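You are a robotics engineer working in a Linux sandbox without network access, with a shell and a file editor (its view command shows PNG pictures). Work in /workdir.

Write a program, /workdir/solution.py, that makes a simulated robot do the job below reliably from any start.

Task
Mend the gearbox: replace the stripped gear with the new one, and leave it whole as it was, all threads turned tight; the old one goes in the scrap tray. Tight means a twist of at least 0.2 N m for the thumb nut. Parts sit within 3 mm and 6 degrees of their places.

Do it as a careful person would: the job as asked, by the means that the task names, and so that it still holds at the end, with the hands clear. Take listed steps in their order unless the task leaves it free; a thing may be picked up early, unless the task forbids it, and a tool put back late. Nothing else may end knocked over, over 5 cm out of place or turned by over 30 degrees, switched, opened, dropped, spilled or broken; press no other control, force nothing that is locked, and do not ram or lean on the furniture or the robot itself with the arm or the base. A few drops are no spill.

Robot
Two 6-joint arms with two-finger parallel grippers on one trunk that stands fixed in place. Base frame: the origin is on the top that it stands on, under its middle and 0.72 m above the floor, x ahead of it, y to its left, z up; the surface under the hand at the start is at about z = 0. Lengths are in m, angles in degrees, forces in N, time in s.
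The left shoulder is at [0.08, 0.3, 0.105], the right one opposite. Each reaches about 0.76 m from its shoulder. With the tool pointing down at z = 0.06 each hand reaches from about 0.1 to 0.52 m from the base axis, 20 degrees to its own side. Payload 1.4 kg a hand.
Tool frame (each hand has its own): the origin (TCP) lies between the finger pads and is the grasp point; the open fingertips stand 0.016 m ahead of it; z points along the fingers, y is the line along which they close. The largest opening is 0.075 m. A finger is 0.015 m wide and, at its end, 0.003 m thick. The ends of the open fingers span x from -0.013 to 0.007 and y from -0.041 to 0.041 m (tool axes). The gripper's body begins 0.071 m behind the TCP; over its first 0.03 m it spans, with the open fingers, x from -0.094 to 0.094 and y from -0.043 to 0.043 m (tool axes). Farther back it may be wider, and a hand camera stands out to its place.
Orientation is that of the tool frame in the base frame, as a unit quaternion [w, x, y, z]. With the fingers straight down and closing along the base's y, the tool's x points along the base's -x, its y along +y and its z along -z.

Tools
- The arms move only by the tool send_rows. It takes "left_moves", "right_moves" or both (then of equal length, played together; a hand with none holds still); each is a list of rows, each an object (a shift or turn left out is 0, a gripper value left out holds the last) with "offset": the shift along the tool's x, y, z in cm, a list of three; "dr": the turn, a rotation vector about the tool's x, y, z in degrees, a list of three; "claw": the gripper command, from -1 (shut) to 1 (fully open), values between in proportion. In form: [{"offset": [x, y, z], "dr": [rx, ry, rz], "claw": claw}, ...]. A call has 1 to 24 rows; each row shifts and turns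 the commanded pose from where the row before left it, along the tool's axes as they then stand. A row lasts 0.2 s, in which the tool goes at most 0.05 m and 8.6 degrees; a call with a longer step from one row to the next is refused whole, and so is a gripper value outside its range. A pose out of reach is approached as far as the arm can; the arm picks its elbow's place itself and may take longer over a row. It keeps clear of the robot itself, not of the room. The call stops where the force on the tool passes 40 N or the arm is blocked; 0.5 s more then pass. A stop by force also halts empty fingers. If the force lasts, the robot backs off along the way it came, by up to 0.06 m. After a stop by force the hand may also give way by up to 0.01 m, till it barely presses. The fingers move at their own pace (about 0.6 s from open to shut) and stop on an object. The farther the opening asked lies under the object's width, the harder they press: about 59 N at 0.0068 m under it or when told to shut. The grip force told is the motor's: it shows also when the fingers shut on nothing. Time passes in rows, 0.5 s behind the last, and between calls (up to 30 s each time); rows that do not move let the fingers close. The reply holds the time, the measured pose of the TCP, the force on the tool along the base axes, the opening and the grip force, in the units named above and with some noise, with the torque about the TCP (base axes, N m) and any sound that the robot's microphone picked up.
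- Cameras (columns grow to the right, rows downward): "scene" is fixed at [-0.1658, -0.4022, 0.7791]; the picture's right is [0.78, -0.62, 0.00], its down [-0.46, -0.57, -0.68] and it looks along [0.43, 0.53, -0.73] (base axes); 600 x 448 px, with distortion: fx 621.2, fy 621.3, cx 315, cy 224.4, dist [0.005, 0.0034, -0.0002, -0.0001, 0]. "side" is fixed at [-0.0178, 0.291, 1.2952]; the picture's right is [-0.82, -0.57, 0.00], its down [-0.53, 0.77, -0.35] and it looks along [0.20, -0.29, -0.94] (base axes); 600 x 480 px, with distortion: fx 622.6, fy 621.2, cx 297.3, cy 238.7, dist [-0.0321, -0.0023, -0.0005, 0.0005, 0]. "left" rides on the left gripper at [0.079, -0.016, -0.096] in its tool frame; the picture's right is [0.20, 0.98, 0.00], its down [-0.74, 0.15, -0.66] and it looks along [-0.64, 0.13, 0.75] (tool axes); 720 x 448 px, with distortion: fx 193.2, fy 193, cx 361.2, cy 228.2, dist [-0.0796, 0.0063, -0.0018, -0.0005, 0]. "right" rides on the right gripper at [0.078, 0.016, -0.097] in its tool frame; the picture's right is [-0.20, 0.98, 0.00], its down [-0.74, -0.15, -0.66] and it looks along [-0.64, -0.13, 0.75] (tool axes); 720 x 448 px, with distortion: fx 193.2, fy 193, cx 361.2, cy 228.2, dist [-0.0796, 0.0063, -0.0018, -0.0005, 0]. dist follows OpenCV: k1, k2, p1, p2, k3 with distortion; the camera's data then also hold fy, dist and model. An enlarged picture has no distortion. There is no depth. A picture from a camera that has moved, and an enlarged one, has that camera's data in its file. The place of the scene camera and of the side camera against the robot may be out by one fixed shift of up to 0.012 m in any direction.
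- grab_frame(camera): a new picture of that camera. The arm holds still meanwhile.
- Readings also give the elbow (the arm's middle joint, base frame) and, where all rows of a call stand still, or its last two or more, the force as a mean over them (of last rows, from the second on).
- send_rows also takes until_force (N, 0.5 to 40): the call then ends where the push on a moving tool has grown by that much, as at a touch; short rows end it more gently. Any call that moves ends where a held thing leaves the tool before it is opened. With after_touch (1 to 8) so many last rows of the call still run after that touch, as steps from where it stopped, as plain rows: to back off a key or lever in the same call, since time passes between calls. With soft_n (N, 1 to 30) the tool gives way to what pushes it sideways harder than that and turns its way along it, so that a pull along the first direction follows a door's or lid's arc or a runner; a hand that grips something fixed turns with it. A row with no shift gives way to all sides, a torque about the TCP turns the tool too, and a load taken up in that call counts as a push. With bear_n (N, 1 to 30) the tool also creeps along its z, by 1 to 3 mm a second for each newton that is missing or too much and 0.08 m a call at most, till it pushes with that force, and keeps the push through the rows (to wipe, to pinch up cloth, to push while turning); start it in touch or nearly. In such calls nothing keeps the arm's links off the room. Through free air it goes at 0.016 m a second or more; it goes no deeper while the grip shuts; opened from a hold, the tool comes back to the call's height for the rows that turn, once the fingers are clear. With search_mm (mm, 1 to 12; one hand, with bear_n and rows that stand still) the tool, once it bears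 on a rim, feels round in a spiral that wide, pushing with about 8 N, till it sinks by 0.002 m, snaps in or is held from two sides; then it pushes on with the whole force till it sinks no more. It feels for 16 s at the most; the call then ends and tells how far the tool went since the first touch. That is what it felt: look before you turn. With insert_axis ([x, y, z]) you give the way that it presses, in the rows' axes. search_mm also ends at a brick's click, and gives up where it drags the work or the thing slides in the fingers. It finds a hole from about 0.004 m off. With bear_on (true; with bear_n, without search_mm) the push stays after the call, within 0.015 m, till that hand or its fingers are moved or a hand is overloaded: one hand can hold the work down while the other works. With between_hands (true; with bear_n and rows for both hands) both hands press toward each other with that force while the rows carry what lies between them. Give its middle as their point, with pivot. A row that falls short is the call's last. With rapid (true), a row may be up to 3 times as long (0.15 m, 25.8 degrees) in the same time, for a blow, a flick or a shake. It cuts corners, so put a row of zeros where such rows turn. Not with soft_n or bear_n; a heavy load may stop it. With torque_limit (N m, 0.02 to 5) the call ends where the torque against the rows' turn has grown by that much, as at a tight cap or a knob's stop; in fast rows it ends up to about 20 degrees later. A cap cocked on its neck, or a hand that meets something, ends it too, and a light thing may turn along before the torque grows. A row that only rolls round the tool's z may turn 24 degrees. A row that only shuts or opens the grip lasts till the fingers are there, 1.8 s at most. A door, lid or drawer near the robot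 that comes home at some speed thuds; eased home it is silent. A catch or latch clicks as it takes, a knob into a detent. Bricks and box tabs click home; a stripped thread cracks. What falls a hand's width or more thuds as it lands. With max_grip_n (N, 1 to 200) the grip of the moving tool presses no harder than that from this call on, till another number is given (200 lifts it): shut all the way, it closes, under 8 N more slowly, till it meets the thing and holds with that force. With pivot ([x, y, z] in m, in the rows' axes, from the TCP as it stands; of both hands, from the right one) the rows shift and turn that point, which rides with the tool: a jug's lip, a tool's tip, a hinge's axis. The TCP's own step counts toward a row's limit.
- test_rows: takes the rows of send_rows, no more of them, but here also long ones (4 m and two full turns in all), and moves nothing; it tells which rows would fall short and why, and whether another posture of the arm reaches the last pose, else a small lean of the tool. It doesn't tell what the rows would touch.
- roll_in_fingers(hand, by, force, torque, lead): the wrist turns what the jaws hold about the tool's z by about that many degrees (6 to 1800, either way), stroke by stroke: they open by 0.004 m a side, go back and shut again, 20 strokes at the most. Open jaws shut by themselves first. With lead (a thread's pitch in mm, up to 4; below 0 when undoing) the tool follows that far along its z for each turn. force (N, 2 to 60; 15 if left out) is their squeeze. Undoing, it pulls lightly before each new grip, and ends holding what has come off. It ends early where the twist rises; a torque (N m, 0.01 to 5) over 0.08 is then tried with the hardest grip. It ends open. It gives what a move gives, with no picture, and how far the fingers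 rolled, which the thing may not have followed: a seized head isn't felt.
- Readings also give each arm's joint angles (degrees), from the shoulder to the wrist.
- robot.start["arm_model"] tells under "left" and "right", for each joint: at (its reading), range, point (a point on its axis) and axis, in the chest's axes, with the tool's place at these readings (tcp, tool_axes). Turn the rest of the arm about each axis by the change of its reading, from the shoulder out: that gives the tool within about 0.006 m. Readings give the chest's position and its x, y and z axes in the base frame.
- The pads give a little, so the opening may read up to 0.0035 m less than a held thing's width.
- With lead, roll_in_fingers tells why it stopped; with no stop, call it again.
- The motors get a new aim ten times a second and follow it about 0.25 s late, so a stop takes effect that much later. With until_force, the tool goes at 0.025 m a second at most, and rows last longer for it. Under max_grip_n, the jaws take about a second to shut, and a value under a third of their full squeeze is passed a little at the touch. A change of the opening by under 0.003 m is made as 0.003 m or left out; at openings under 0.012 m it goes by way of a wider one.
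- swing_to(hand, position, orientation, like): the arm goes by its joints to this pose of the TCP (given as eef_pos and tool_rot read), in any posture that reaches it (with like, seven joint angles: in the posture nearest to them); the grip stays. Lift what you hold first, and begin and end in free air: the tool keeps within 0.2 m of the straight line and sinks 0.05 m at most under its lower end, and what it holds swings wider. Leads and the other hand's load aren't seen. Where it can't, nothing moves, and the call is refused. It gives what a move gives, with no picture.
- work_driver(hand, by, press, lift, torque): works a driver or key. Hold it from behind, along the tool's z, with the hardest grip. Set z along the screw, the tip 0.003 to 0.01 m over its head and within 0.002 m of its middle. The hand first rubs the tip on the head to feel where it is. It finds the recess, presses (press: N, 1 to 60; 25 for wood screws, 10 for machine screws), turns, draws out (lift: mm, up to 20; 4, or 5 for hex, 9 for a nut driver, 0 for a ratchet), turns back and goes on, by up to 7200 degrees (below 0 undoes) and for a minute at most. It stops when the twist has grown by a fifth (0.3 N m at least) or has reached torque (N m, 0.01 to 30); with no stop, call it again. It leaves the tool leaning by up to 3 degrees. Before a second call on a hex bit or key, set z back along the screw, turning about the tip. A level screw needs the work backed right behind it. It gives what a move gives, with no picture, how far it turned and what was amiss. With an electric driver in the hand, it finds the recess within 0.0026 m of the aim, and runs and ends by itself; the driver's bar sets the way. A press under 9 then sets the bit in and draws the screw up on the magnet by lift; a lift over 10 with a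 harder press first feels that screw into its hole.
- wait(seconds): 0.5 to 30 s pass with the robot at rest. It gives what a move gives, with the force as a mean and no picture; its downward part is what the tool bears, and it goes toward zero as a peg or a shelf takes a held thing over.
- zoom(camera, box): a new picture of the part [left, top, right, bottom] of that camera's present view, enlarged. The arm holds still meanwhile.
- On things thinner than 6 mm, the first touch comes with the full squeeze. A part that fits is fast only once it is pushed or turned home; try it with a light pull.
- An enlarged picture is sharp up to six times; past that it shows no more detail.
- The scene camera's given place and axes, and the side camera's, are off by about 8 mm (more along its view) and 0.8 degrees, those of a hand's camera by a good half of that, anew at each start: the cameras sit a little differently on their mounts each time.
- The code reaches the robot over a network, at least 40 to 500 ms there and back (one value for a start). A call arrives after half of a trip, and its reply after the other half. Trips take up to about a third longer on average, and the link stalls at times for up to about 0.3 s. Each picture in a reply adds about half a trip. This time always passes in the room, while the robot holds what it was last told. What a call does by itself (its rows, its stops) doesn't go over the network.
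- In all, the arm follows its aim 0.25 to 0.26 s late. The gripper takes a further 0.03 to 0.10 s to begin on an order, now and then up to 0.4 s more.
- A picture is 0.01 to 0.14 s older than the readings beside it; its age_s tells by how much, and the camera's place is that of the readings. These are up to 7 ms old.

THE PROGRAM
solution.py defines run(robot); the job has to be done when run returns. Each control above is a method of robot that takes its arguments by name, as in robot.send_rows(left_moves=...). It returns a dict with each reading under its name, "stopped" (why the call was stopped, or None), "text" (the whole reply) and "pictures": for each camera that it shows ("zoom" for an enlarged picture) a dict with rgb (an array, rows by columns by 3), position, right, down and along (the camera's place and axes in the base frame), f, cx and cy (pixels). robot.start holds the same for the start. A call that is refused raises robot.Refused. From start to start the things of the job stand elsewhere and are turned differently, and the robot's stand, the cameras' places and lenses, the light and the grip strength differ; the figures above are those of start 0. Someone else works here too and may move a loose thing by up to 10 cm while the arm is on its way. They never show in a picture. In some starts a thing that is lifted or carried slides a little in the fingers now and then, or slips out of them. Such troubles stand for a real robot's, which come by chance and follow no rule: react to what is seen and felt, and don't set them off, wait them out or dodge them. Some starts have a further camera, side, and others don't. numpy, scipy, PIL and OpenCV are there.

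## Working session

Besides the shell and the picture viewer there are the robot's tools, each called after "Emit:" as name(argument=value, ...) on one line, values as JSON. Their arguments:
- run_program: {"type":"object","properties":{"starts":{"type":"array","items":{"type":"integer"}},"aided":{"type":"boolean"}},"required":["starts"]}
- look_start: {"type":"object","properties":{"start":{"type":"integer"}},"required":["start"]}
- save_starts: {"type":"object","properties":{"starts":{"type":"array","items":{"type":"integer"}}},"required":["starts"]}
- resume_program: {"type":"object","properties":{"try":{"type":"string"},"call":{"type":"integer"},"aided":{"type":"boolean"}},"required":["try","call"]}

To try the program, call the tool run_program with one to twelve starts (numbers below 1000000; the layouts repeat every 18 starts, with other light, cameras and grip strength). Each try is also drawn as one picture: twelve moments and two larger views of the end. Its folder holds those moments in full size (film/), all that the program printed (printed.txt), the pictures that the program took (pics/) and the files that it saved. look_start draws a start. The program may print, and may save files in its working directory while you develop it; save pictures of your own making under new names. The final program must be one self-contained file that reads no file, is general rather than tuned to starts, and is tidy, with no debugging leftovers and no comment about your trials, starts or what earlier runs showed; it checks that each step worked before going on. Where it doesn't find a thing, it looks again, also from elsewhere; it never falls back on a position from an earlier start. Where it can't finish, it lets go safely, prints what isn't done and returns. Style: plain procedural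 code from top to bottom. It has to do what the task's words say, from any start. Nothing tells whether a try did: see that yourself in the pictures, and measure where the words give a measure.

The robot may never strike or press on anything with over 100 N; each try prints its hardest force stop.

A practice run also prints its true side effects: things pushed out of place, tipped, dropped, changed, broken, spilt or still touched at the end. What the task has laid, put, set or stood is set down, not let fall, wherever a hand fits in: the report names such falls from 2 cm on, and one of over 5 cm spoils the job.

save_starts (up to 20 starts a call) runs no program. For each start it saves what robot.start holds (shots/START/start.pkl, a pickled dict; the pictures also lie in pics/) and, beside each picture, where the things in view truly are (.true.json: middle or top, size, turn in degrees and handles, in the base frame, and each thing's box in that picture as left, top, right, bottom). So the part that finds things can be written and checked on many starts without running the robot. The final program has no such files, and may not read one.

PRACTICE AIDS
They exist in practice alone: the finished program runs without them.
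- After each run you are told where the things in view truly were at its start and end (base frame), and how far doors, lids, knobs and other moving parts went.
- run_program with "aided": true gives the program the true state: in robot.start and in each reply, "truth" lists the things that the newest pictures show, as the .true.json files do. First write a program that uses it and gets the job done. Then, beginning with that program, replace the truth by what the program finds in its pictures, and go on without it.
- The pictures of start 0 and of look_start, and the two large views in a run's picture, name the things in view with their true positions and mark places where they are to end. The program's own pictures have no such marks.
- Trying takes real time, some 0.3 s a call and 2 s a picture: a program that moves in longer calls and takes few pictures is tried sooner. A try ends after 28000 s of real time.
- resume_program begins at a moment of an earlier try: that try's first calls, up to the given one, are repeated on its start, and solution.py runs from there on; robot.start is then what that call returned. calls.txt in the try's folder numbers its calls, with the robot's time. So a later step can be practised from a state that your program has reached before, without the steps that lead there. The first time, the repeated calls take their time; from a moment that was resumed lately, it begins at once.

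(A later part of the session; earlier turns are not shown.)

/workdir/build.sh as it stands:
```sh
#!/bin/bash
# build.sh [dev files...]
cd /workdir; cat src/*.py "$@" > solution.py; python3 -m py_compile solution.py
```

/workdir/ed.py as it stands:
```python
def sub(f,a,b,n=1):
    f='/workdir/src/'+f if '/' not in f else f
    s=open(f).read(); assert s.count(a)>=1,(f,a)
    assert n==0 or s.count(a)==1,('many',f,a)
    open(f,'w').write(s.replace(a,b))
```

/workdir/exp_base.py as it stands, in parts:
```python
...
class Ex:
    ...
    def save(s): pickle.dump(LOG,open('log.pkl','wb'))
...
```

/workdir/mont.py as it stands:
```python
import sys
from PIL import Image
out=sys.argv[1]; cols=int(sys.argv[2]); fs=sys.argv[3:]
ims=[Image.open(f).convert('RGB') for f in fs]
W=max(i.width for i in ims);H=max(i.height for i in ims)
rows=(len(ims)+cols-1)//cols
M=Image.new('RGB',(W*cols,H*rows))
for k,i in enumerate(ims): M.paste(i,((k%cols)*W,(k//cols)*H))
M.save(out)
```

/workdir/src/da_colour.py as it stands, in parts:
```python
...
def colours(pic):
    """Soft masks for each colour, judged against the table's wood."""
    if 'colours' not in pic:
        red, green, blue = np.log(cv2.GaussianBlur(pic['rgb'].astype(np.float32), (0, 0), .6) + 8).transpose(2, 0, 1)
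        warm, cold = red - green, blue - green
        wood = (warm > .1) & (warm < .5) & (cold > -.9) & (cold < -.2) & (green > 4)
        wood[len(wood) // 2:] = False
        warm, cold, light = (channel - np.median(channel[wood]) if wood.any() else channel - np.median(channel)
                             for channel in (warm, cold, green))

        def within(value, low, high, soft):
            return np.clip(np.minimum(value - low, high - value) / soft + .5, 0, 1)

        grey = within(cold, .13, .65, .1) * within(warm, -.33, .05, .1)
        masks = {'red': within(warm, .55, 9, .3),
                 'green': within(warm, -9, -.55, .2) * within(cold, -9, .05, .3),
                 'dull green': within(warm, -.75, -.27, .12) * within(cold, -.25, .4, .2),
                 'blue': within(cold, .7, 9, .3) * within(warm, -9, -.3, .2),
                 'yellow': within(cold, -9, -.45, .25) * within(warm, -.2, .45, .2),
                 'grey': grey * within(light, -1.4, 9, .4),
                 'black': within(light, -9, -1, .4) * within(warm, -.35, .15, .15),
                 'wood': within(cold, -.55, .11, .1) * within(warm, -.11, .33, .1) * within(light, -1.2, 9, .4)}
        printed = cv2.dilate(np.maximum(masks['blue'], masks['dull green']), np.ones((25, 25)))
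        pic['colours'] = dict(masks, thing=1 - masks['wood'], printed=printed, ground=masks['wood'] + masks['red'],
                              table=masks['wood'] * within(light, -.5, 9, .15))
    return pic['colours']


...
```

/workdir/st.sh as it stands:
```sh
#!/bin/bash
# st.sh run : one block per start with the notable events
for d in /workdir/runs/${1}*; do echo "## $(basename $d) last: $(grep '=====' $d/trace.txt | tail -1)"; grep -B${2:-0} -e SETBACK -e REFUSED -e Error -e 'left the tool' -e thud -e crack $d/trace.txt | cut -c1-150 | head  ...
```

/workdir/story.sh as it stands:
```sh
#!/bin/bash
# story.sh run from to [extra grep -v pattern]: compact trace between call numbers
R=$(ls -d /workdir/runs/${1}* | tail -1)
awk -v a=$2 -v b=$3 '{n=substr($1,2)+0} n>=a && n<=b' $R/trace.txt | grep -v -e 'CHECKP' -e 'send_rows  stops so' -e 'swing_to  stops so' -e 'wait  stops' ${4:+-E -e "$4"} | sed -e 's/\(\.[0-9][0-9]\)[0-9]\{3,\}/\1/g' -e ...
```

Emit:
run_program(starts=[264,265,266,267,268,269,270,271], aided=true)

```text
start 264: the program ran to its end; ended at 1446 s after 940 calls; force stops 0; side effects: none; picture: runs/049_start264/film.png
truly, at the start (base frame, m): gearbox base middle [0.332, -0.098, 0.038], turned -85.0 degrees; output gear middle [0.337, -0.158, 0.054], turned -85.0 degrees; gear middle [0.159, -0.222, 0.016], turned -127.0 degrees; blue gear middle [0.33, -0.073, 0.04], turned -85.0 degrees; pillar middle [0.323, 0.014, 0.035], turned -85.0 degrees; pillar middle [0.342, -0.209, 0.035], turned -85.0 degrees; gearbox cover middle [0.332, -0.098, 0.063], turned -85.0 degrees; thumb nut middle [0.323, 0.014, 0.07], turned -85.0 degrees; thumb nut middle [0.342, -0.209, 0.07], turned -85.0 degrees; winch motor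 middle [0.327, -0.031, 0.082], turned -85.0 degrees; spool middle [0.337, -0.158, 0.088], turned -85.0 degrees; stripped gear middle [0.334, -0.115, 0.03], turned -85.0 degrees; scrap tray top [0.274, 0.21, 0.004], turned -87.0 degrees; scrap tray middle [0.274, 0.21, 0.015], turned -87.0 degrees; leaflet middle [0.535, -0.012, 0.133], turned -97.0 degrees
truly, at the end (base frame, m): gearbox base middle [0.332, -0.097, 0.038], turned -86.0 degrees; output gear middle [0.336, -0.157, 0.054], turned -85.0 degrees; spacer middle [0.33, -0.073, 0.019], turned -88.0 degrees; gear middle [0.334, -0.115, 0.03], turned 152.0 degrees; blue gear middle [0.331, -0.073, 0.04], turned -85.0 degrees; pillar middle [0.324, 0.015, 0.035], turned -86.0 degrees; pillar middle [0.34, -0.209, 0.035], turned -86.0 degrees; gearbox cover middle [0.332, -0.097, 0.063], turned -86.0 degrees; shaft collar middle [0.337, -0.157, 0.068], turned -85.0 degrees; thumb nut middle [0.324, 0.015, 0.07], turned 114.0 degrees; thumb nut middle [0.34, -0.209, 0.07], turned -142.0 degrees; winch motor middle [0.328, -0.03, 0.082], turned -87.0 degrees; spool middle [0.336, -0.157, 0.088], turned -85.0 degrees; stripped gear middle [0.274, 0.208, 0.02], turned 61.0 degrees; scrap tray top [0.274, 0.21, 0.004], turned -87.0 degrees; scrap tray middle [0.274, 0.21, 0.015], turned -87.0 degrees
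The gearbox is mended, and the stripped gear lies in the scrap tray.

start 265: the program ran to its end; ended at 820 s after 530 calls; force stops 0; side effects: none; picture: runs/049_start265/film.png
truly, at the start (base frame, m): gearbox base middle [0.266, 0.033, 0.038], turned -121.0 degrees; output gear middle [0.234, -0.019, 0.054], turned -121.0 degrees; gear middle [0.22, -0.217, 0.016], turned 25.0 degrees; blue gear middle [0.279, 0.054, 0.04], turned -121.0 degrees; pillar middle [0.324, 0.128, 0.035], turned -121.0 degrees; pillar middle [0.207, -0.063, 0.035], turned -121.0 degrees; gearbox cover middle [0.266, 0.033, 0.063], turned -121.0 degrees; thumb nut middle [0.324, 0.128, 0.07], turned -121.0 degrees; thumb nut middle [0.207, -0.063, 0.07], turned -121.0 degrees; winch motor middle [0.301, 0.09, 0.082], turned -121.0 degrees; spool middle [0.234, -0.019, 0.088], turned -121.0 degrees; stripped gear middle [0.256, 0.018, 0.03], turned -121.0 degrees; scrap tray top [0.274, 0.31, 0.004], turned -87.0 degrees; scrap tray middle [0.274, 0.31, 0.015], turned -87.0 degrees; leaflet middle [0.498, -0.153, 0.133], turned -91.0 degrees
truly, at the end (base frame, m): gearbox base middle [0.27, 0.031, 0.038], turned -123.0 degrees; output gear middle [0.237, -0.019, 0.054], turned -123.0 degrees; spacer middle [0.284, 0.052, 0.019], turned -123.0 degrees; gear middle [0.22, -0.217, 0.016], turned 25.0 degrees; blue gear middle [0.224, 0.455, 0.016], turned -1.0 degrees; spacer middle [0.159, 0.028, 0.005], turned -63.0 degrees; pillar middle [0.331, 0.125, 0.035], turned -123.0 degrees; pillar middle [0.209, -0.062, 0.035], turned -123.0 degrees; gearbox cover middle [0.408, 0.297, 0.007], turned -76.0 degrees; shaft collar middle [0.19, -0.142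, 0.005], turned 8.0 degrees; thumb nut middle [0.295, 0.418, 0.007], turned 43.0 degrees; thumb nut middle [0.31, -0.084, 0.007], turned 21.0 degrees; winch motor middle [0.175, 0.123, 0.048], turned -12.0 degrees; spool middle [0.285, -0.142, 0.013], turned -1.0 degrees; stripped gear middle [0.14, 0.469, 0.016], turned 0.0 degrees; scrap tray top [0.274, 0.31, 0.004], turned -87.0 degrees
Stopped: the scrap tray is not to be found. Not done: stripped gear to the tray, new gear to the box, blue gear to the box, spacer to the box, cover to the box, nut by the motor to the box, nut by the spool to the box, collar to the box, motor to the box, spool to the box.

start 266: the program ran to its end; ended at 1751 s after 1124 calls; force stops 0; side effects: none; picture: runs/049_start266/film.png
truly, at the start (base frame, m): gearbox base middle [0.375, -0.167, 0.038], turned -104.0 degrees; output gear middle [0.36, -0.226, 0.054], turned -104.0 degrees; gear middle [0.233, -0.08, 0.016], turned 77.0 degrees; blue gear middle [0.381, -0.143, 0.04], turned -104.0 degrees; pillar middle [0.402, -0.059, 0.035], turned -104.0 degrees; pillar middle [0.347, -0.276, 0.035], turned -104.0 degrees; gearbox cover middle [0.375, -0.167, 0.063], turned -104.0 degrees; thumb nut middle [0.402, -0.059, 0.07], turned -104.0 degrees; thumb nut middle [0.347, -0.276, 0.07], turned -104.0 degrees; winch motor middle [0.391, -0.102, 0.082], turned -104.0 degrees; spool middle [0.36, -0.226, 0.088], turned -104.0 degrees; stripped gear middle [0.37, -0.184, 0.03], turned -104.0 degrees; scrap tray top [0.324, 0.26, 0.004], turned -87.0 degrees; scrap tray middle [0.324, 0.26, 0.015], turned -87.0 degrees; leaflet middle [0.599, -0.03, 0.133], turned -93.0 degrees
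truly, at the end (base frame, m): gearbox base middle [0.374, -0.167, 0.038], turned -105.0 degrees; output gear middle [0.359, -0.225, 0.054], turned -103.0 degrees; gear middle [0.37, -0.184, 0.03], turned -55.0 degrees; blue gear middle [0.38, -0.143, 0.04], turned -105.0 degrees; spacer middle [0.37, -0.184, 0.05], turned -100.0 degrees; pillar middle [0.403, -0.059, 0.035], turned -105.0 degrees; pillar middle [0.346, -0.275, 0.035], turned -104.0 degrees; gearbox cover middle [0.374, -0.168, 0.063], turned -105.0 degrees; shaft collar middle [0.359, -0.226, 0.068], turned -104.0 degrees; thumb nut middle [0.402, -0.059, 0.07], turned -77.0 degrees; thumb nut middle [0.346, -0.276, 0.07], turned 10.0 degrees; winch motor middle [0.391, -0.103, 0.082], turned -104.0 degrees; spool middle [0.359, -0.225, 0.088], turned -103.0 degrees; stripped gear middle [0.324, 0.26, 0.02], turned 93.0 degrees; scrap tray top [0.324, 0.26, 0.004], turned -87.0 degrees; scrap tray middle [0.324, 0.26, 0.015], turned -87.0 degrees
The gearbox is mended, and the stripped gear lies in the scrap tray.

start 267: the program ran to its end; ended at 1615 s after 963 calls; force stops 0; side effects: none; picture: runs/049_start267/film.png
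truly, at the start (base frame, m): gearbox base middle [0.303, 0.208, 0.038], turned -50.0 degrees; output gear middle [0.342, 0.162, 0.054], turned -50.0 degrees; gear middle [0.297, -0.03, 0.016], turned 21.0 degrees; blue gear middle [0.287, 0.227, 0.04], turned -50.0 degrees; pillar middle [0.23, 0.293, 0.035], turned -50.0 degrees; pillar middle [0.375, 0.123, 0.035], turned -50.0 degrees; gearbox cover middle [0.303, 0.208, 0.063], turned -50.0 degrees; thumb nut middle [0.23, 0.293, 0.07], turned -50.0 degrees; thumb nut middle [0.375, 0.123, 0.07], turned -50.0 degrees; winch motor middle [0.259, 0.259, 0.082], turned -50.0 degrees; spool middle [0.342, 0.162, 0.088], turned -50.0 degrees; stripped gear middle [0.314, 0.195, 0.03], turned -50.0 degrees; scrap tray top [0.274, 0.56, 0.004], turned -87.0 degrees; leaflet middle [0.556, 0.152, 0.133], turned -94.0 degrees; scrap tray middle [0.274, 0.56, 0.015], turned -87.0 degrees
truly, at the end (base frame, m): gearbox base middle [0.3, 0.207, 0.038], turned -49.0 degrees; output gear middle [0.34, 0.162, 0.054], turned -46.0 degrees; spacer middle [0.283, 0.225, 0.019], turned -49.0 degrees; gear middle [0.312, 0.193, 0.03], turned 34.0 degrees; blue gear middle [0.284, 0.225, 0.04], turned -48.0 degrees; spacer middle [0.312, 0.193, 0.05], turned -48.0 degrees; pillar middle [0.226, 0.29, 0.035], turned -49.0 degrees; pillar middle [0.374, 0.122, 0.035], turned -48.0 degrees; gearbox cover middle [0.3, 0.206, 0.063], turned -49.0 degrees; thumb nut middle [0.226, 0.291, 0.07], turned -169.0 degrees; thumb nut middle [0.374, 0.123, 0.07], turned -94.0 degrees; winch motor middle [0.256, 0.257, 0.082], turned -49.0 degrees; spool middle [0.34, 0.162, 0.088], turned -46.0 degrees; stripped gear middle [0.272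, 0.56, 0.02], turned 53.0 degrees; scrap tray top [0.274, 0.56, 0.004], turned -87.0 degrees; scrap tray middle [0.274, 0.56, 0.015], turned -87.0 degrees
The gearbox is mended, and the stripped gear lies in the scrap tray.

start 268: the program ran to its end; ended at 1835 s after 1032 calls; force stops 0; side effects: none; picture: runs/049_start268/film.png
truly, at the start (base frame, m): gearbox base middle [0.259, 0.069, 0.038], turned -55.0 degrees; output gear middle [0.294, 0.02, 0.054], turned -55.0 degrees; gear middle [0.378, -0.297, 0.016], turned -47.0 degrees; blue gear middle [0.245, 0.089, 0.04], turned -55.0 degrees; pillar middle [0.195, 0.161, 0.035], turned -55.0 degrees; pillar middle [0.324, -0.023, 0.035], turned -55.0 degrees; gearbox cover middle [0.259, 0.069, 0.063], turned -55.0 degrees; thumb nut middle [0.195, 0.161, 0.07], turned -55.0 degrees; thumb nut middle [0.324, -0.023, 0.07], turned -55.0 degrees; winch motor middle [0.221, 0.124, 0.082], turned -55.0 degrees; spool middle [0.294, 0.02, 0.088], turned -55.0 degrees; stripped gear middle [0.27, 0.054, 0.03], turned -55.0 degrees; scrap tray top [0.324, 0.36, 0.004], turned -87.0 degrees; scrap tray middle [0.324, 0.36, 0.015], turned -87.0 degrees; leaflet middle [0.548, 0.081, 0.133], turned -93.0 degrees
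truly, at the end (base frame, m): gearbox base middle [0.258, 0.069, 0.038], turned -55.0 degrees; output gear middle [0.293, 0.02, 0.054], turned -50.0 degrees; gear middle [0.269, 0.055, 0.03], turned -101.0 degrees; blue gear middle [0.244, 0.089, 0.04], turned -54.0 degrees; spacer middle [0.268, 0.055, 0.05], turned -56.0 degrees; pillar middle [0.193, 0.16, 0.035], turned -55.0 degrees; pillar middle [0.323, -0.022, 0.035], turned -55.0 degrees; gearbox cover middle [0.258, 0.069, 0.063], turned -55.0 degrees; shaft collar middle [0.293, 0.02, 0.068], turned -55.0 degrees; thumb nut middle [0.193, 0.161, 0.07], turned 152.0 degrees; thumb nut middle [0.323, -0.022, 0.07], turned 51.0 degrees; winch motor middle [0.22, 0.124, 0.082], turned -56.0 degrees; spool middle [0.293, 0.02, 0.088], turned -50.0 degrees; stripped gear middle [0.326, 0.365, 0.02], turned 144.0 degrees; scrap tray top [0.324, 0.36, 0.004], turned -87.0 degrees; scrap tray middle [0.324, 0.36, 0.015], turned -87.0 degrees
The gearbox is mended, and the stripped gear lies in the scrap tray.

start 269: the program ran to its end; ended at 1569 s after 1019 calls; force stops 0; side effects: none; picture: runs/049_start269/film.png
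truly, at the start (base frame, m): gearbox base middle [0.313, 0.288, 0.038], turned -128.0 degrees; output gear middle [0.276, 0.24, 0.054], turned -128.0 degrees; spacer middle [0.328, 0.307, 0.019], turned -128.0 degrees; gear middle [0.253, -0.063, 0.016], turned -104.0 degrees; blue gear middle [0.328, 0.307, 0.04], turned -128.0 degrees; pillar middle [0.381, 0.376, 0.035], turned -128.0 degrees; pillar middle [0.244, 0.199, 0.035], turned -128.0 degrees; gearbox cover middle [0.313, 0.288, 0.063], turned -128.0 degrees; shaft collar middle [0.276, 0.24, 0.068], turned -128.0 degrees; thumb nut middle [0.381, 0.376, 0.07], turned -128.0 degrees; thumb nut middle [0.244, 0.199, 0.07], turned -128.0 degrees; winch motor middle [0.354, 0.341, 0.082], turned -128.0 degrees; spool middle [0.276, 0.24, 0.088], turned -128.0 degrees; stripped gear middle [0.302, 0.273, 0.03], turned -128.0 degrees; scrap tray top [0.274, 0.51, 0.004], turned -87.0 degrees; leaflet middle [0.559, 0.081, 0.133], turned -93.0 degrees
truly, at the end (base frame, m): gearbox base middle [0.311, 0.286, 0.038], turned -128.0 degrees; output gear middle [0.274, 0.239, 0.054], turned -124.0 degrees; spacer middle [0.326, 0.306, 0.019], turned -129.0 degrees; gear middle [0.3, 0.272, 0.03], turned 127.0 degrees; blue gear middle [0.326, 0.306, 0.04], turned -129.0 degrees; spacer middle [0.3, 0.273, 0.05], turned -127.0 degrees; pillar middle [0.379, 0.375, 0.035], turned -128.0 degrees; pillar middle [0.243, 0.198, 0.035], turned -128.0 degrees; gearbox cover middle [0.311, 0.286, 0.063], turned -128.0 degrees; shaft collar middle [0.274, 0.239, 0.068], turned -129.0 degrees; thumb nut middle [0.379, 0.375, 0.07], turned -89.0 degrees; thumb nut middle [0.243, 0.198, 0.07], turned -166.0 degrees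; winch motor middle [0.352, 0.339, 0.082], turned -127.0 degrees; spool middle [0.274, 0.239, 0.088], turned -124.0 degrees; stripped gear middle [0.273, 0.508, 0.02], turned 91.0 degrees; scrap tray top [0.274, 0.51, 0.004], turned -87.0 degrees
The gearbox is mended, and the stripped gear lies in the scrap tray.

start 270: the program ran to its end; ended at 1618 s after 997 calls; force stops 0; side effects: none; picture: runs/049_start270/film.png
truly, at the start (base frame, m): gearbox base middle [0.399, -0.011, 0.038], turned -88.0 degrees; output gear middle [0.401, -0.071, 0.054], turned -88.0 degrees; gear middle [0.239, -0.177, 0.016], turned -100.0 degrees; blue gear middle [0.398, 0.014, 0.04], turned -88.0 degrees; pillar middle [0.395, 0.101, 0.035], turned -88.0 degrees; pillar middle [0.402, -0.123, 0.035], turned -88.0 degrees; gearbox cover middle [0.399, -0.011, 0.063], turned -88.0 degrees; shaft collar middle [0.401, -0.071, 0.068], turned -88.0 degrees; thumb nut middle [0.395, 0.101, 0.07], turned -88.0 degrees; thumb nut middle [0.402, -0.123, 0.07], turned -88.0 degrees; winch motor middle [0.396, 0.056, 0.082], turned -88.0 degrees; spool middle [0.401, -0.071, 0.088], turned -88.0 degrees; stripped gear middle [0.399, -0.029, 0.03], turned -88.0 degrees; scrap tray top [0.239, 0.153, 0.004], turned 137.0 degrees; scrap tray middle [0.239, 0.153, 0.015], turned 137.0 degrees; leaflet middle [0.587, -0.15, 0.133], turned -95.0 degrees
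truly, at the end (base frame, m): gearbox base middle [0.399, -0.01, 0.038], turned -90.0 degrees; output gear middle [0.4, -0.07, 0.054], turned -87.0 degrees; gear middle [0.399, -0.028, 0.03], turned 140.0 degrees; blue gear middle [0.399, 0.015, 0.04], turned -89.0 degrees; pillar middle [0.399, 0.102, 0.035], turned -90.0 degrees; pillar middle [0.399, -0.122, 0.035], turned -90.0 degrees; gearbox cover middle [0.399, -0.01, 0.063], turned -90.0 degrees; shaft collar middle [0.399, -0.07, 0.068], turned -100.0 degrees; thumb nut middle [0.399, 0.102, 0.07], turned -11.0 degrees; thumb nut middle [0.399, -0.122, 0.07], turned 163.0 degrees; winch motor middle [0.399, 0.057, 0.082], turned -90.0 degrees; spool middle [0.4, -0.07, 0.088], turned -88.0 degrees; stripped gear middle [0.241, 0.148, 0.02], turned 70.0 degrees; scrap tray top [0.239, 0.153, 0.004], turned 137.0 degrees; scrap tray middle [0.239, 0.153, 0.015], turned 137.0 degrees
The gearbox is mended, and the stripped gear lies in the scrap tray.

start 271: the program ran to its end; ended at 1735 s after 970 calls; force stops 0; side effects: none; picture: runs/049_start271/film.png
truly, at the start (base frame, m): gearbox base middle [0.235, 0.218, 0.038], turned -129.0 degrees; output gear middle [0.197, 0.171, 0.054], turned -129.0 degrees; spacer middle [0.25, 0.238, 0.019], turned -129.0 degrees; gear middle [0.325, -0.007, 0.016], turned -3.0 degrees; blue gear middle [0.25, 0.238, 0.04], turned -129.0 degrees; pillar middle [0.305, 0.306, 0.035], turned -129.0 degrees; pillar middle [0.165, 0.131, 0.035], turned -129.0 degrees; gearbox cover middle [0.235, 0.218, 0.063], turned -129.0 degrees; shaft collar middle [0.197, 0.171, 0.068], turned -129.0 degrees; thumb nut middle [0.305, 0.306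, 0.07], turned -129.0 degrees; thumb nut middle [0.165, 0.131, 0.07], turned -129.0 degrees; winch motor middle [0.277, 0.271, 0.082], turned -129.0 degrees; spool middle [0.197, 0.171, 0.088], turned -129.0 degrees; stripped gear middle [0.224, 0.204, 0.03], turned -129.0 degrees; scrap tray top [0.274, 0.51, 0.004], turned -87.0 degrees; leaflet middle [0.52, 0.267, 0.133], turned -84.0 degrees
truly, at the end (base frame, m): gearbox base middle [0.234, 0.218, 0.038], turned -128.0 degrees; output gear middle [0.196, 0.171, 0.054], turned -125.0 degrees; spacer middle [0.249, 0.237, 0.019], turned -128.0 degrees; gear middle [0.223, 0.204, 0.03], turned -80.0 degrees; blue gear middle [0.249, 0.237, 0.04], turned -93.0 degrees; pillar middle [0.303, 0.306, 0.035], turned -128.0 degrees; pillar middle [0.164, 0.131, 0.035], turned -128.0 degrees; gearbox cover middle [0.233, 0.218, 0.063], turned -129.0 degrees; shaft collar middle [0.196, 0.171, 0.068], turned -129.0 degrees; thumb nut middle [0.303, 0.306, 0.07], turned -74.0 degrees; thumb nut middle [0.164, 0.13, 0.07], turned -19.0 degrees; winch motor middle [0.275, 0.27, 0.082], turned -128.0 degrees; spool middle [0.196, 0.171, 0.088], turned -125.0 degrees; stripped gear middle [0.271, 0.51, 0.02], turned 40.0 degrees; scrap tray top [0.274, 0.51, 0.004], turned -87.0 degrees; scrap tray middle [0.274, 0.51, 0.015], turned -87.0 degrees
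The gearbox is mended, and the stripped gear lies in the scrap tray.
```

```bash
cd /workdir; ./st.sh 049 0 12 | cut -c1-150; ./story.sh 049_start265 0 60 'fit |lag' | grep -e tray; ./story.sh 049_start265 460 530 'fit |lag' | head -60
```

```text
## 049_start264 last: [896 1385s] ===== spool box
## 049_start265 last: [477 742s] ===== stripped gear tray
## 049_start266 last: [1082 1680s] ===== spool box
## 049_start267 last: [919 1546s] ===== spool box
## 049_start268 last: [985 1756s] ===== spool box
[540 962s] send_rows stopped in row 4 (right hand): the held thing left the tool; the commanded pose is now the measured one stopped in row 4 (right h
[540 962s] SETBACK the cover has left the fingers
## 049_start269 last: [974 1502s] ===== spool box
## 049_start270 last: [949 1543s] ===== spool box
## 049_start271 last: [929 1670s] ===== spool box
[453 849s] SETBACK the blue gear is not where it was
[57] search tray p20 0.76 [268. 320.] 96
[57] search tray p31 0.84 [264. 296.] 96
[57] search tray p50 0.73 [268. 296.] 96
[57] search tray p56 0.82 [264. 304.] 96
[461] draw blue gear 0.011 [ 1.26 -0.81 9.12 -0.27 0.02 -0.32] [ 1.1 0.8 -2.2]
[462] draw blue gear 0.011 [ 0.82 -0.48 16.77 -0.42 -0.02 -0.2 ] [ 0.2 0. -1.9]
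[463] draw blue gear 0.011 [ 0.55 -0.44 25.17 -0.4 -0.06 -0.21] [-0.4 0.2 -1.7]
[464] draw blue gear 0.011 [ 0.26 -0.58 33.2 -0.48 -0.04 -0.18] [-0.2 -0.2 -2.6]
[465] draw blue gear 0.011 [ 0.16 -0.51 41.19 -0.55 -0.03 -0.16] [-1.2 -0.2 -1.9]
[466] draw blue gear 0.011 [-0.48 -1.5 47.43 -0.51 -0.07 -0.18] [-1.5 1. -2.7]
[468] travel 14.19 [204.15 465.12 121.33]
[472] down 0.003 -0.37 [1. 0.8 5.4]
[473] down 0.007 -0.70 [ 0.5 1. 10.3]
[477] ===== stripped gear tray
[477] MOVE stripped gear tray left 3.24 0.0
[478] travel 15.45 [257.57 24.81 131. ]
[480] reach stripped gear 0.0238 [ 1.86 2.25 -55.35 0.01 -0.07 0.16]
[482] reach stripped gear 0.0238 [ 1.66 -0.78 -1.39 -0.01 0.17 0.43]
[484] reach stripped gear 0 [ 1.23 -1.21 -1.59 0.13 0.03 0.46]
[487] draw stripped gear 0.011 [ 0.24 -0.28 9.95 -0.37 0.01 0.01] [-0.4 2. -2.6]
[488] draw stripped gear 0.011 [ 0.24 -0.22 18.25 -0.45 0.02 0.02] [ 0.7 1. -2. ]
[489] draw stripped gear 0.011 [ 0.25 0.01 26.83 -0.56 0.01 0.06] [-2. 2.5 -2.2]
[490] draw stripped gear 0.011 [ 0.23 0.46 36.59 -0.21 0.08 -0.12] [ 3.2 -2.8 -0.3]
[491] draw stripped gear 0.011 [-0.04 -0.09 46.85 0. 0.01 -0.1 ] [-1.5 1.9 -2.1]
[492] draw stripped gear 0.011 [-0.05 -0.55 56.79 -0.14 0.02 -0.1 ] [-0.1 0.5 -1. ]
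[494] travel 13.17 [264.34 305.16 142.26]
[497] search tray p497 0.47 [260. 320.] 96
[498] travel 90.5 [284. 304.39 190. ]
[500] search tray p500 0.42 [284. 340.] 6
[501] travel 90.5 [284. 304.39 190. ]
[503] search tray p503 0.38 [292. 332.] 36
[504] travel 90.5 [284. 304.39 190. ]
[506] search tray p506 0.50 [284. 340.] 0
[507] travel 47.90 [240. 380. 200.]
[509] search tray p509 0.42 [284. 340.] 6
[510] travel 21.47 [220. 150. 200.]
[512] search tray p512 0.45 [264. 320.] 96
[513] travel 28.24 [240. 270. 200.]
[515] search tray p515 0.52 [292. 324.] 96
[517] travel 14.04 [120.67 475.11 170. ]
[522] down 0.003 1.20 [-2.4 0. 7. ]
[527] travel 21.44 [200. 400. 180.]
[529] travel 25.89 [ 200. -400. 180.]
```

```bash
cd /workdir; R=$(ls -d runs/049_start265*); python3 mont.py v/m.png 3 $R/p0497.png $R/p0500.png $R/p0503.png $R/p0506.png $R/p0512.png $R/p0031.png; grep -h "search tray" runs/04[379]*/trace.txt | awk '$1!="[57" && $1!="[56" && $1 != "[58" && $1!="[59" && $1 != "[55" && $1!="[60"' | awk '{print $1,$6}' | tr '\n' ' '
```

```text
[54 0.90 [54 0.87 [54 0.89 [54 0.83 [54 0.87 [54 0.86 [54 0.82 [507 0.68 [407 0.75 [434 0.66 [456 0.80 [54 0.96 [54 0.90 [54 0.89 [54 0.83 [54 0.84 [54 0.80 [54 0.81 [54 0.70 [448 0.81 [510 0.74 [426 0.81 [54 0.91 [54 0.83 [54 0.88 [54 0.80 [54 0.82 [54 0.74 [54 0.85 [422 0.72 [54 0.78 [54 0.83 [54 0.80 [54 0.82 [54 0.87 [54 0.72 [54 0.74 [54 0.85 [394 0.76 [667 0.73 [54 0.87 [54 0.82 [54 0.86 [54 0.79 [54 0.81 [54 0.81 [428 0.73 [54 0.90 [54 0.85 [54 0.87 [54 0.70 [54 0.77 [54 0.84 [440 0.74 [54 0.90 [54 0.82 [54 0.86 [54 0.79 [54 0.72 [54 0.81 [54 0.85 [443 0.71 [54 0.92 [54 0.82 [54 0.88 [54 0.70 [54 0.85 [425 0.71 [534 0.75 [54 0.73 [54 0.90 [54 0.89 [54 0.84 [54 0.74 [54 0.88 [54 0.87 [423 0.78 [497 0.47 [500 0.42 [503 0.38 [506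 0.50 [509 0.42 [512 0.45 [515 0.52 [54 0.88 [54 0.87 [54 0.88 [54 0.83 [54 0.87 [54 0.76 [54 0.82 [520 0.80 [416 0.78 [415 0.70 [444 0.81 [54 0.96 [54 0.77 [54 0.88 [54 0.83 [54 0.83 [54 0.82 [54 0.79 [447 0.76 [406 0.77 
```

View /workdir/v/m.png

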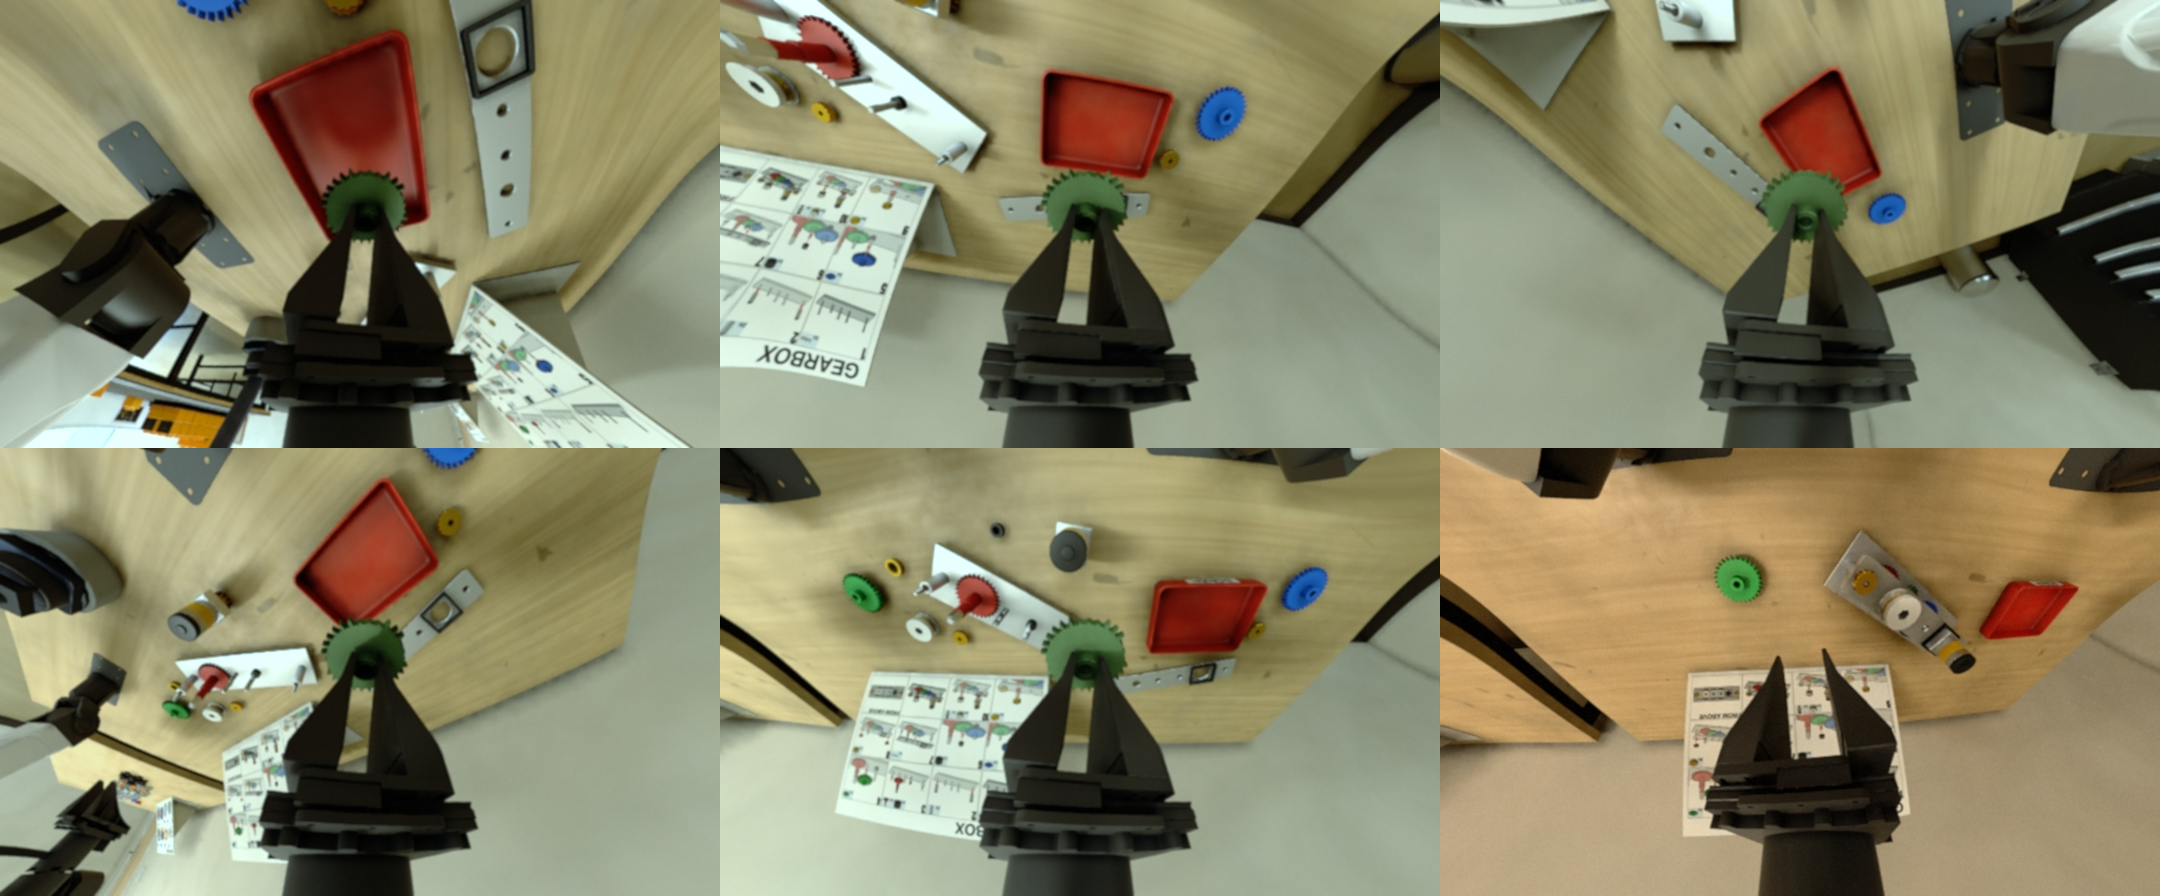

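```bash
cd /workdir; cat > t31.py <<'E'
import glob,cv2,numpy as np,os
from PIL import Image
rows=[]
fs=sorted(glob.glob('shots/*/pics/*left.png')+glob.glob('shots/*/pics/*right.png'))
for R in sorted(glob.glob('runs/0[2-4]*')):
    fs+=[f for f in glob.glob(R+'/pics/000_left.png')+glob.glob(R+'/pics/000_right.png')]
seen=set()
for f in fs:
    k=(f.split('/')[1].split('start')[-1],f.split('_')[-1])
    if k in seen: continue
    seen.add(k)
    rgb=np.array(Image.open(f).convert('RGB'))
    red,green,blue=np.log(cv2.GaussianBlur(rgb.astype(np.float32),(0,0),.6)+8).transpose(2,0,1)[:,:224]
    warm,cold=red-green,blue-green
    ok=(warm>-.2)&(warm<.7)&(cold<-.1)&(cold>-1.2)&(green>3.8)
    old=(warm > .1) & (warm < .5) & (cold > -.9) & (cold < -.2) & (green > 4)
    rows.append((np.median(warm[ok]),np.median(cold[ok]),np.median(green[ok]),ok.mean(),old.mean(),np.median(warm[old]),k))
rows.sort()
print(len(rows))
for r in rows[:10]+rows[-5:]: print(np.round(r[:6],2),r[6])
a=np.array([r[:6] for r in rows]); print(np.percentile(a,[0,5,50,95,100],axis=0).round(2))
E
python3 t31.py; ls runs/049_start265/pics | head -5
```

```text
182
[ 0.04 -0.35  5.02  0.75  0.01  0.14] ('265', 'left.png')
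[ 0.14 -0.35  5.11  0.77  0.7   0.14] ('10', 'left.png')
[ 0.15 -0.35  4.89  0.88  0.77  0.15] ('77', 'right.png')
[ 0.15 -0.34  5.06  0.91  0.84  0.15] ('217', 'right.png')
[ 0.15 -0.28  5.23  0.89  0.88  0.15] ('205', 'right.png')
[ 0.15 -0.38  4.88  0.71  0.52  0.16] ('11', 'left.png')
[ 0.16 -0.37  4.87  0.82  0.55  0.16] ('257', 'left.png')
[ 0.16 -0.33  4.95  0.73  0.66  0.16] ('217', 'left.png')
[ 0.16 -0.28  5.12  0.72  0.67  0.16] ('14', 'left.png')
[ 0.16 -0.33  5.17  0.85  0.76  0.16] ('206', 'left.png')
[ 0.27 -0.45  5.08  0.81  0.76  0.27] ('46', 'left.png')
[ 0.28 -0.45  4.92  0.83  0.73  0.28] ('271', 'left.png')
[ 0.28 -0.47  4.82  0.84  0.71  0.29] ('51', 'left.png')
[ 0.29 -0.44  5.04  0.8   0.7   0.29] ('243', 'left.png')
[ 0.3  -0.44  5.05  0.8   0.74  0.3 ] ('9', 'left.png')
[[ 0.04 -0.47  4.73  0.71  0.01  0.14]
 [ 0.16 -0.45  4.8   0.75  0.6   0.16]
 [ 0.21 -0.38  4.98  0.87  0.76  0.21]
 [ 0.26 -0.33  5.17  0.97  0.88  0.26]
 [ 0.3  -0.28  5.33  0.98  0.9   0.3 ]]
000_left.json
000_left.png
000_right.json
000_right.png
000_scene.json
```

```bash
cd /workdir; python3 - <<'E'
from ed import sub
sub('da_colour.py', "wood = (warm > .1) & (warm < .5) & (cold > -.9)", "wood = (warm > -.12) & (warm < .55) & (cold > -.9)")
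E
./build.sh dev/debug.py; cat > t32.py <<'E'
import sys,glob,numpy as np,cv2
from PIL import Image
import solution as S
R=glob.glob('runs/%s*'%sys.argv[1])[-1]
rows=[]
for n in sys.argv[2:]:
    rgb=np.array(Image.open(R+'/p%04d.png'%int(n)).convert('RGB')); c=S.colours({'rgb':rgb})
    col={'wood':(200,160,100),'red':(255,0,0),'green':(0,255,0),'dull green':(0,110,60),'blue':(0,0,255),'yellow':(255,255,0),'grey':(200,200,200),'black':(90,0,120)}
    out=np.zeros(rgb.shape)
    for k,v in col.items(): out=out*(1-c[k][...,None])+c[k][...,None]*np.array(v)
    rows.append(np.vstack([rgb,out.astype(np.uint8)]))
Image.fromarray(np.hstack(rows)).save('v/m.png')
E
python3 t32.py 049_start265 497 512
```

```text
(no output)
```

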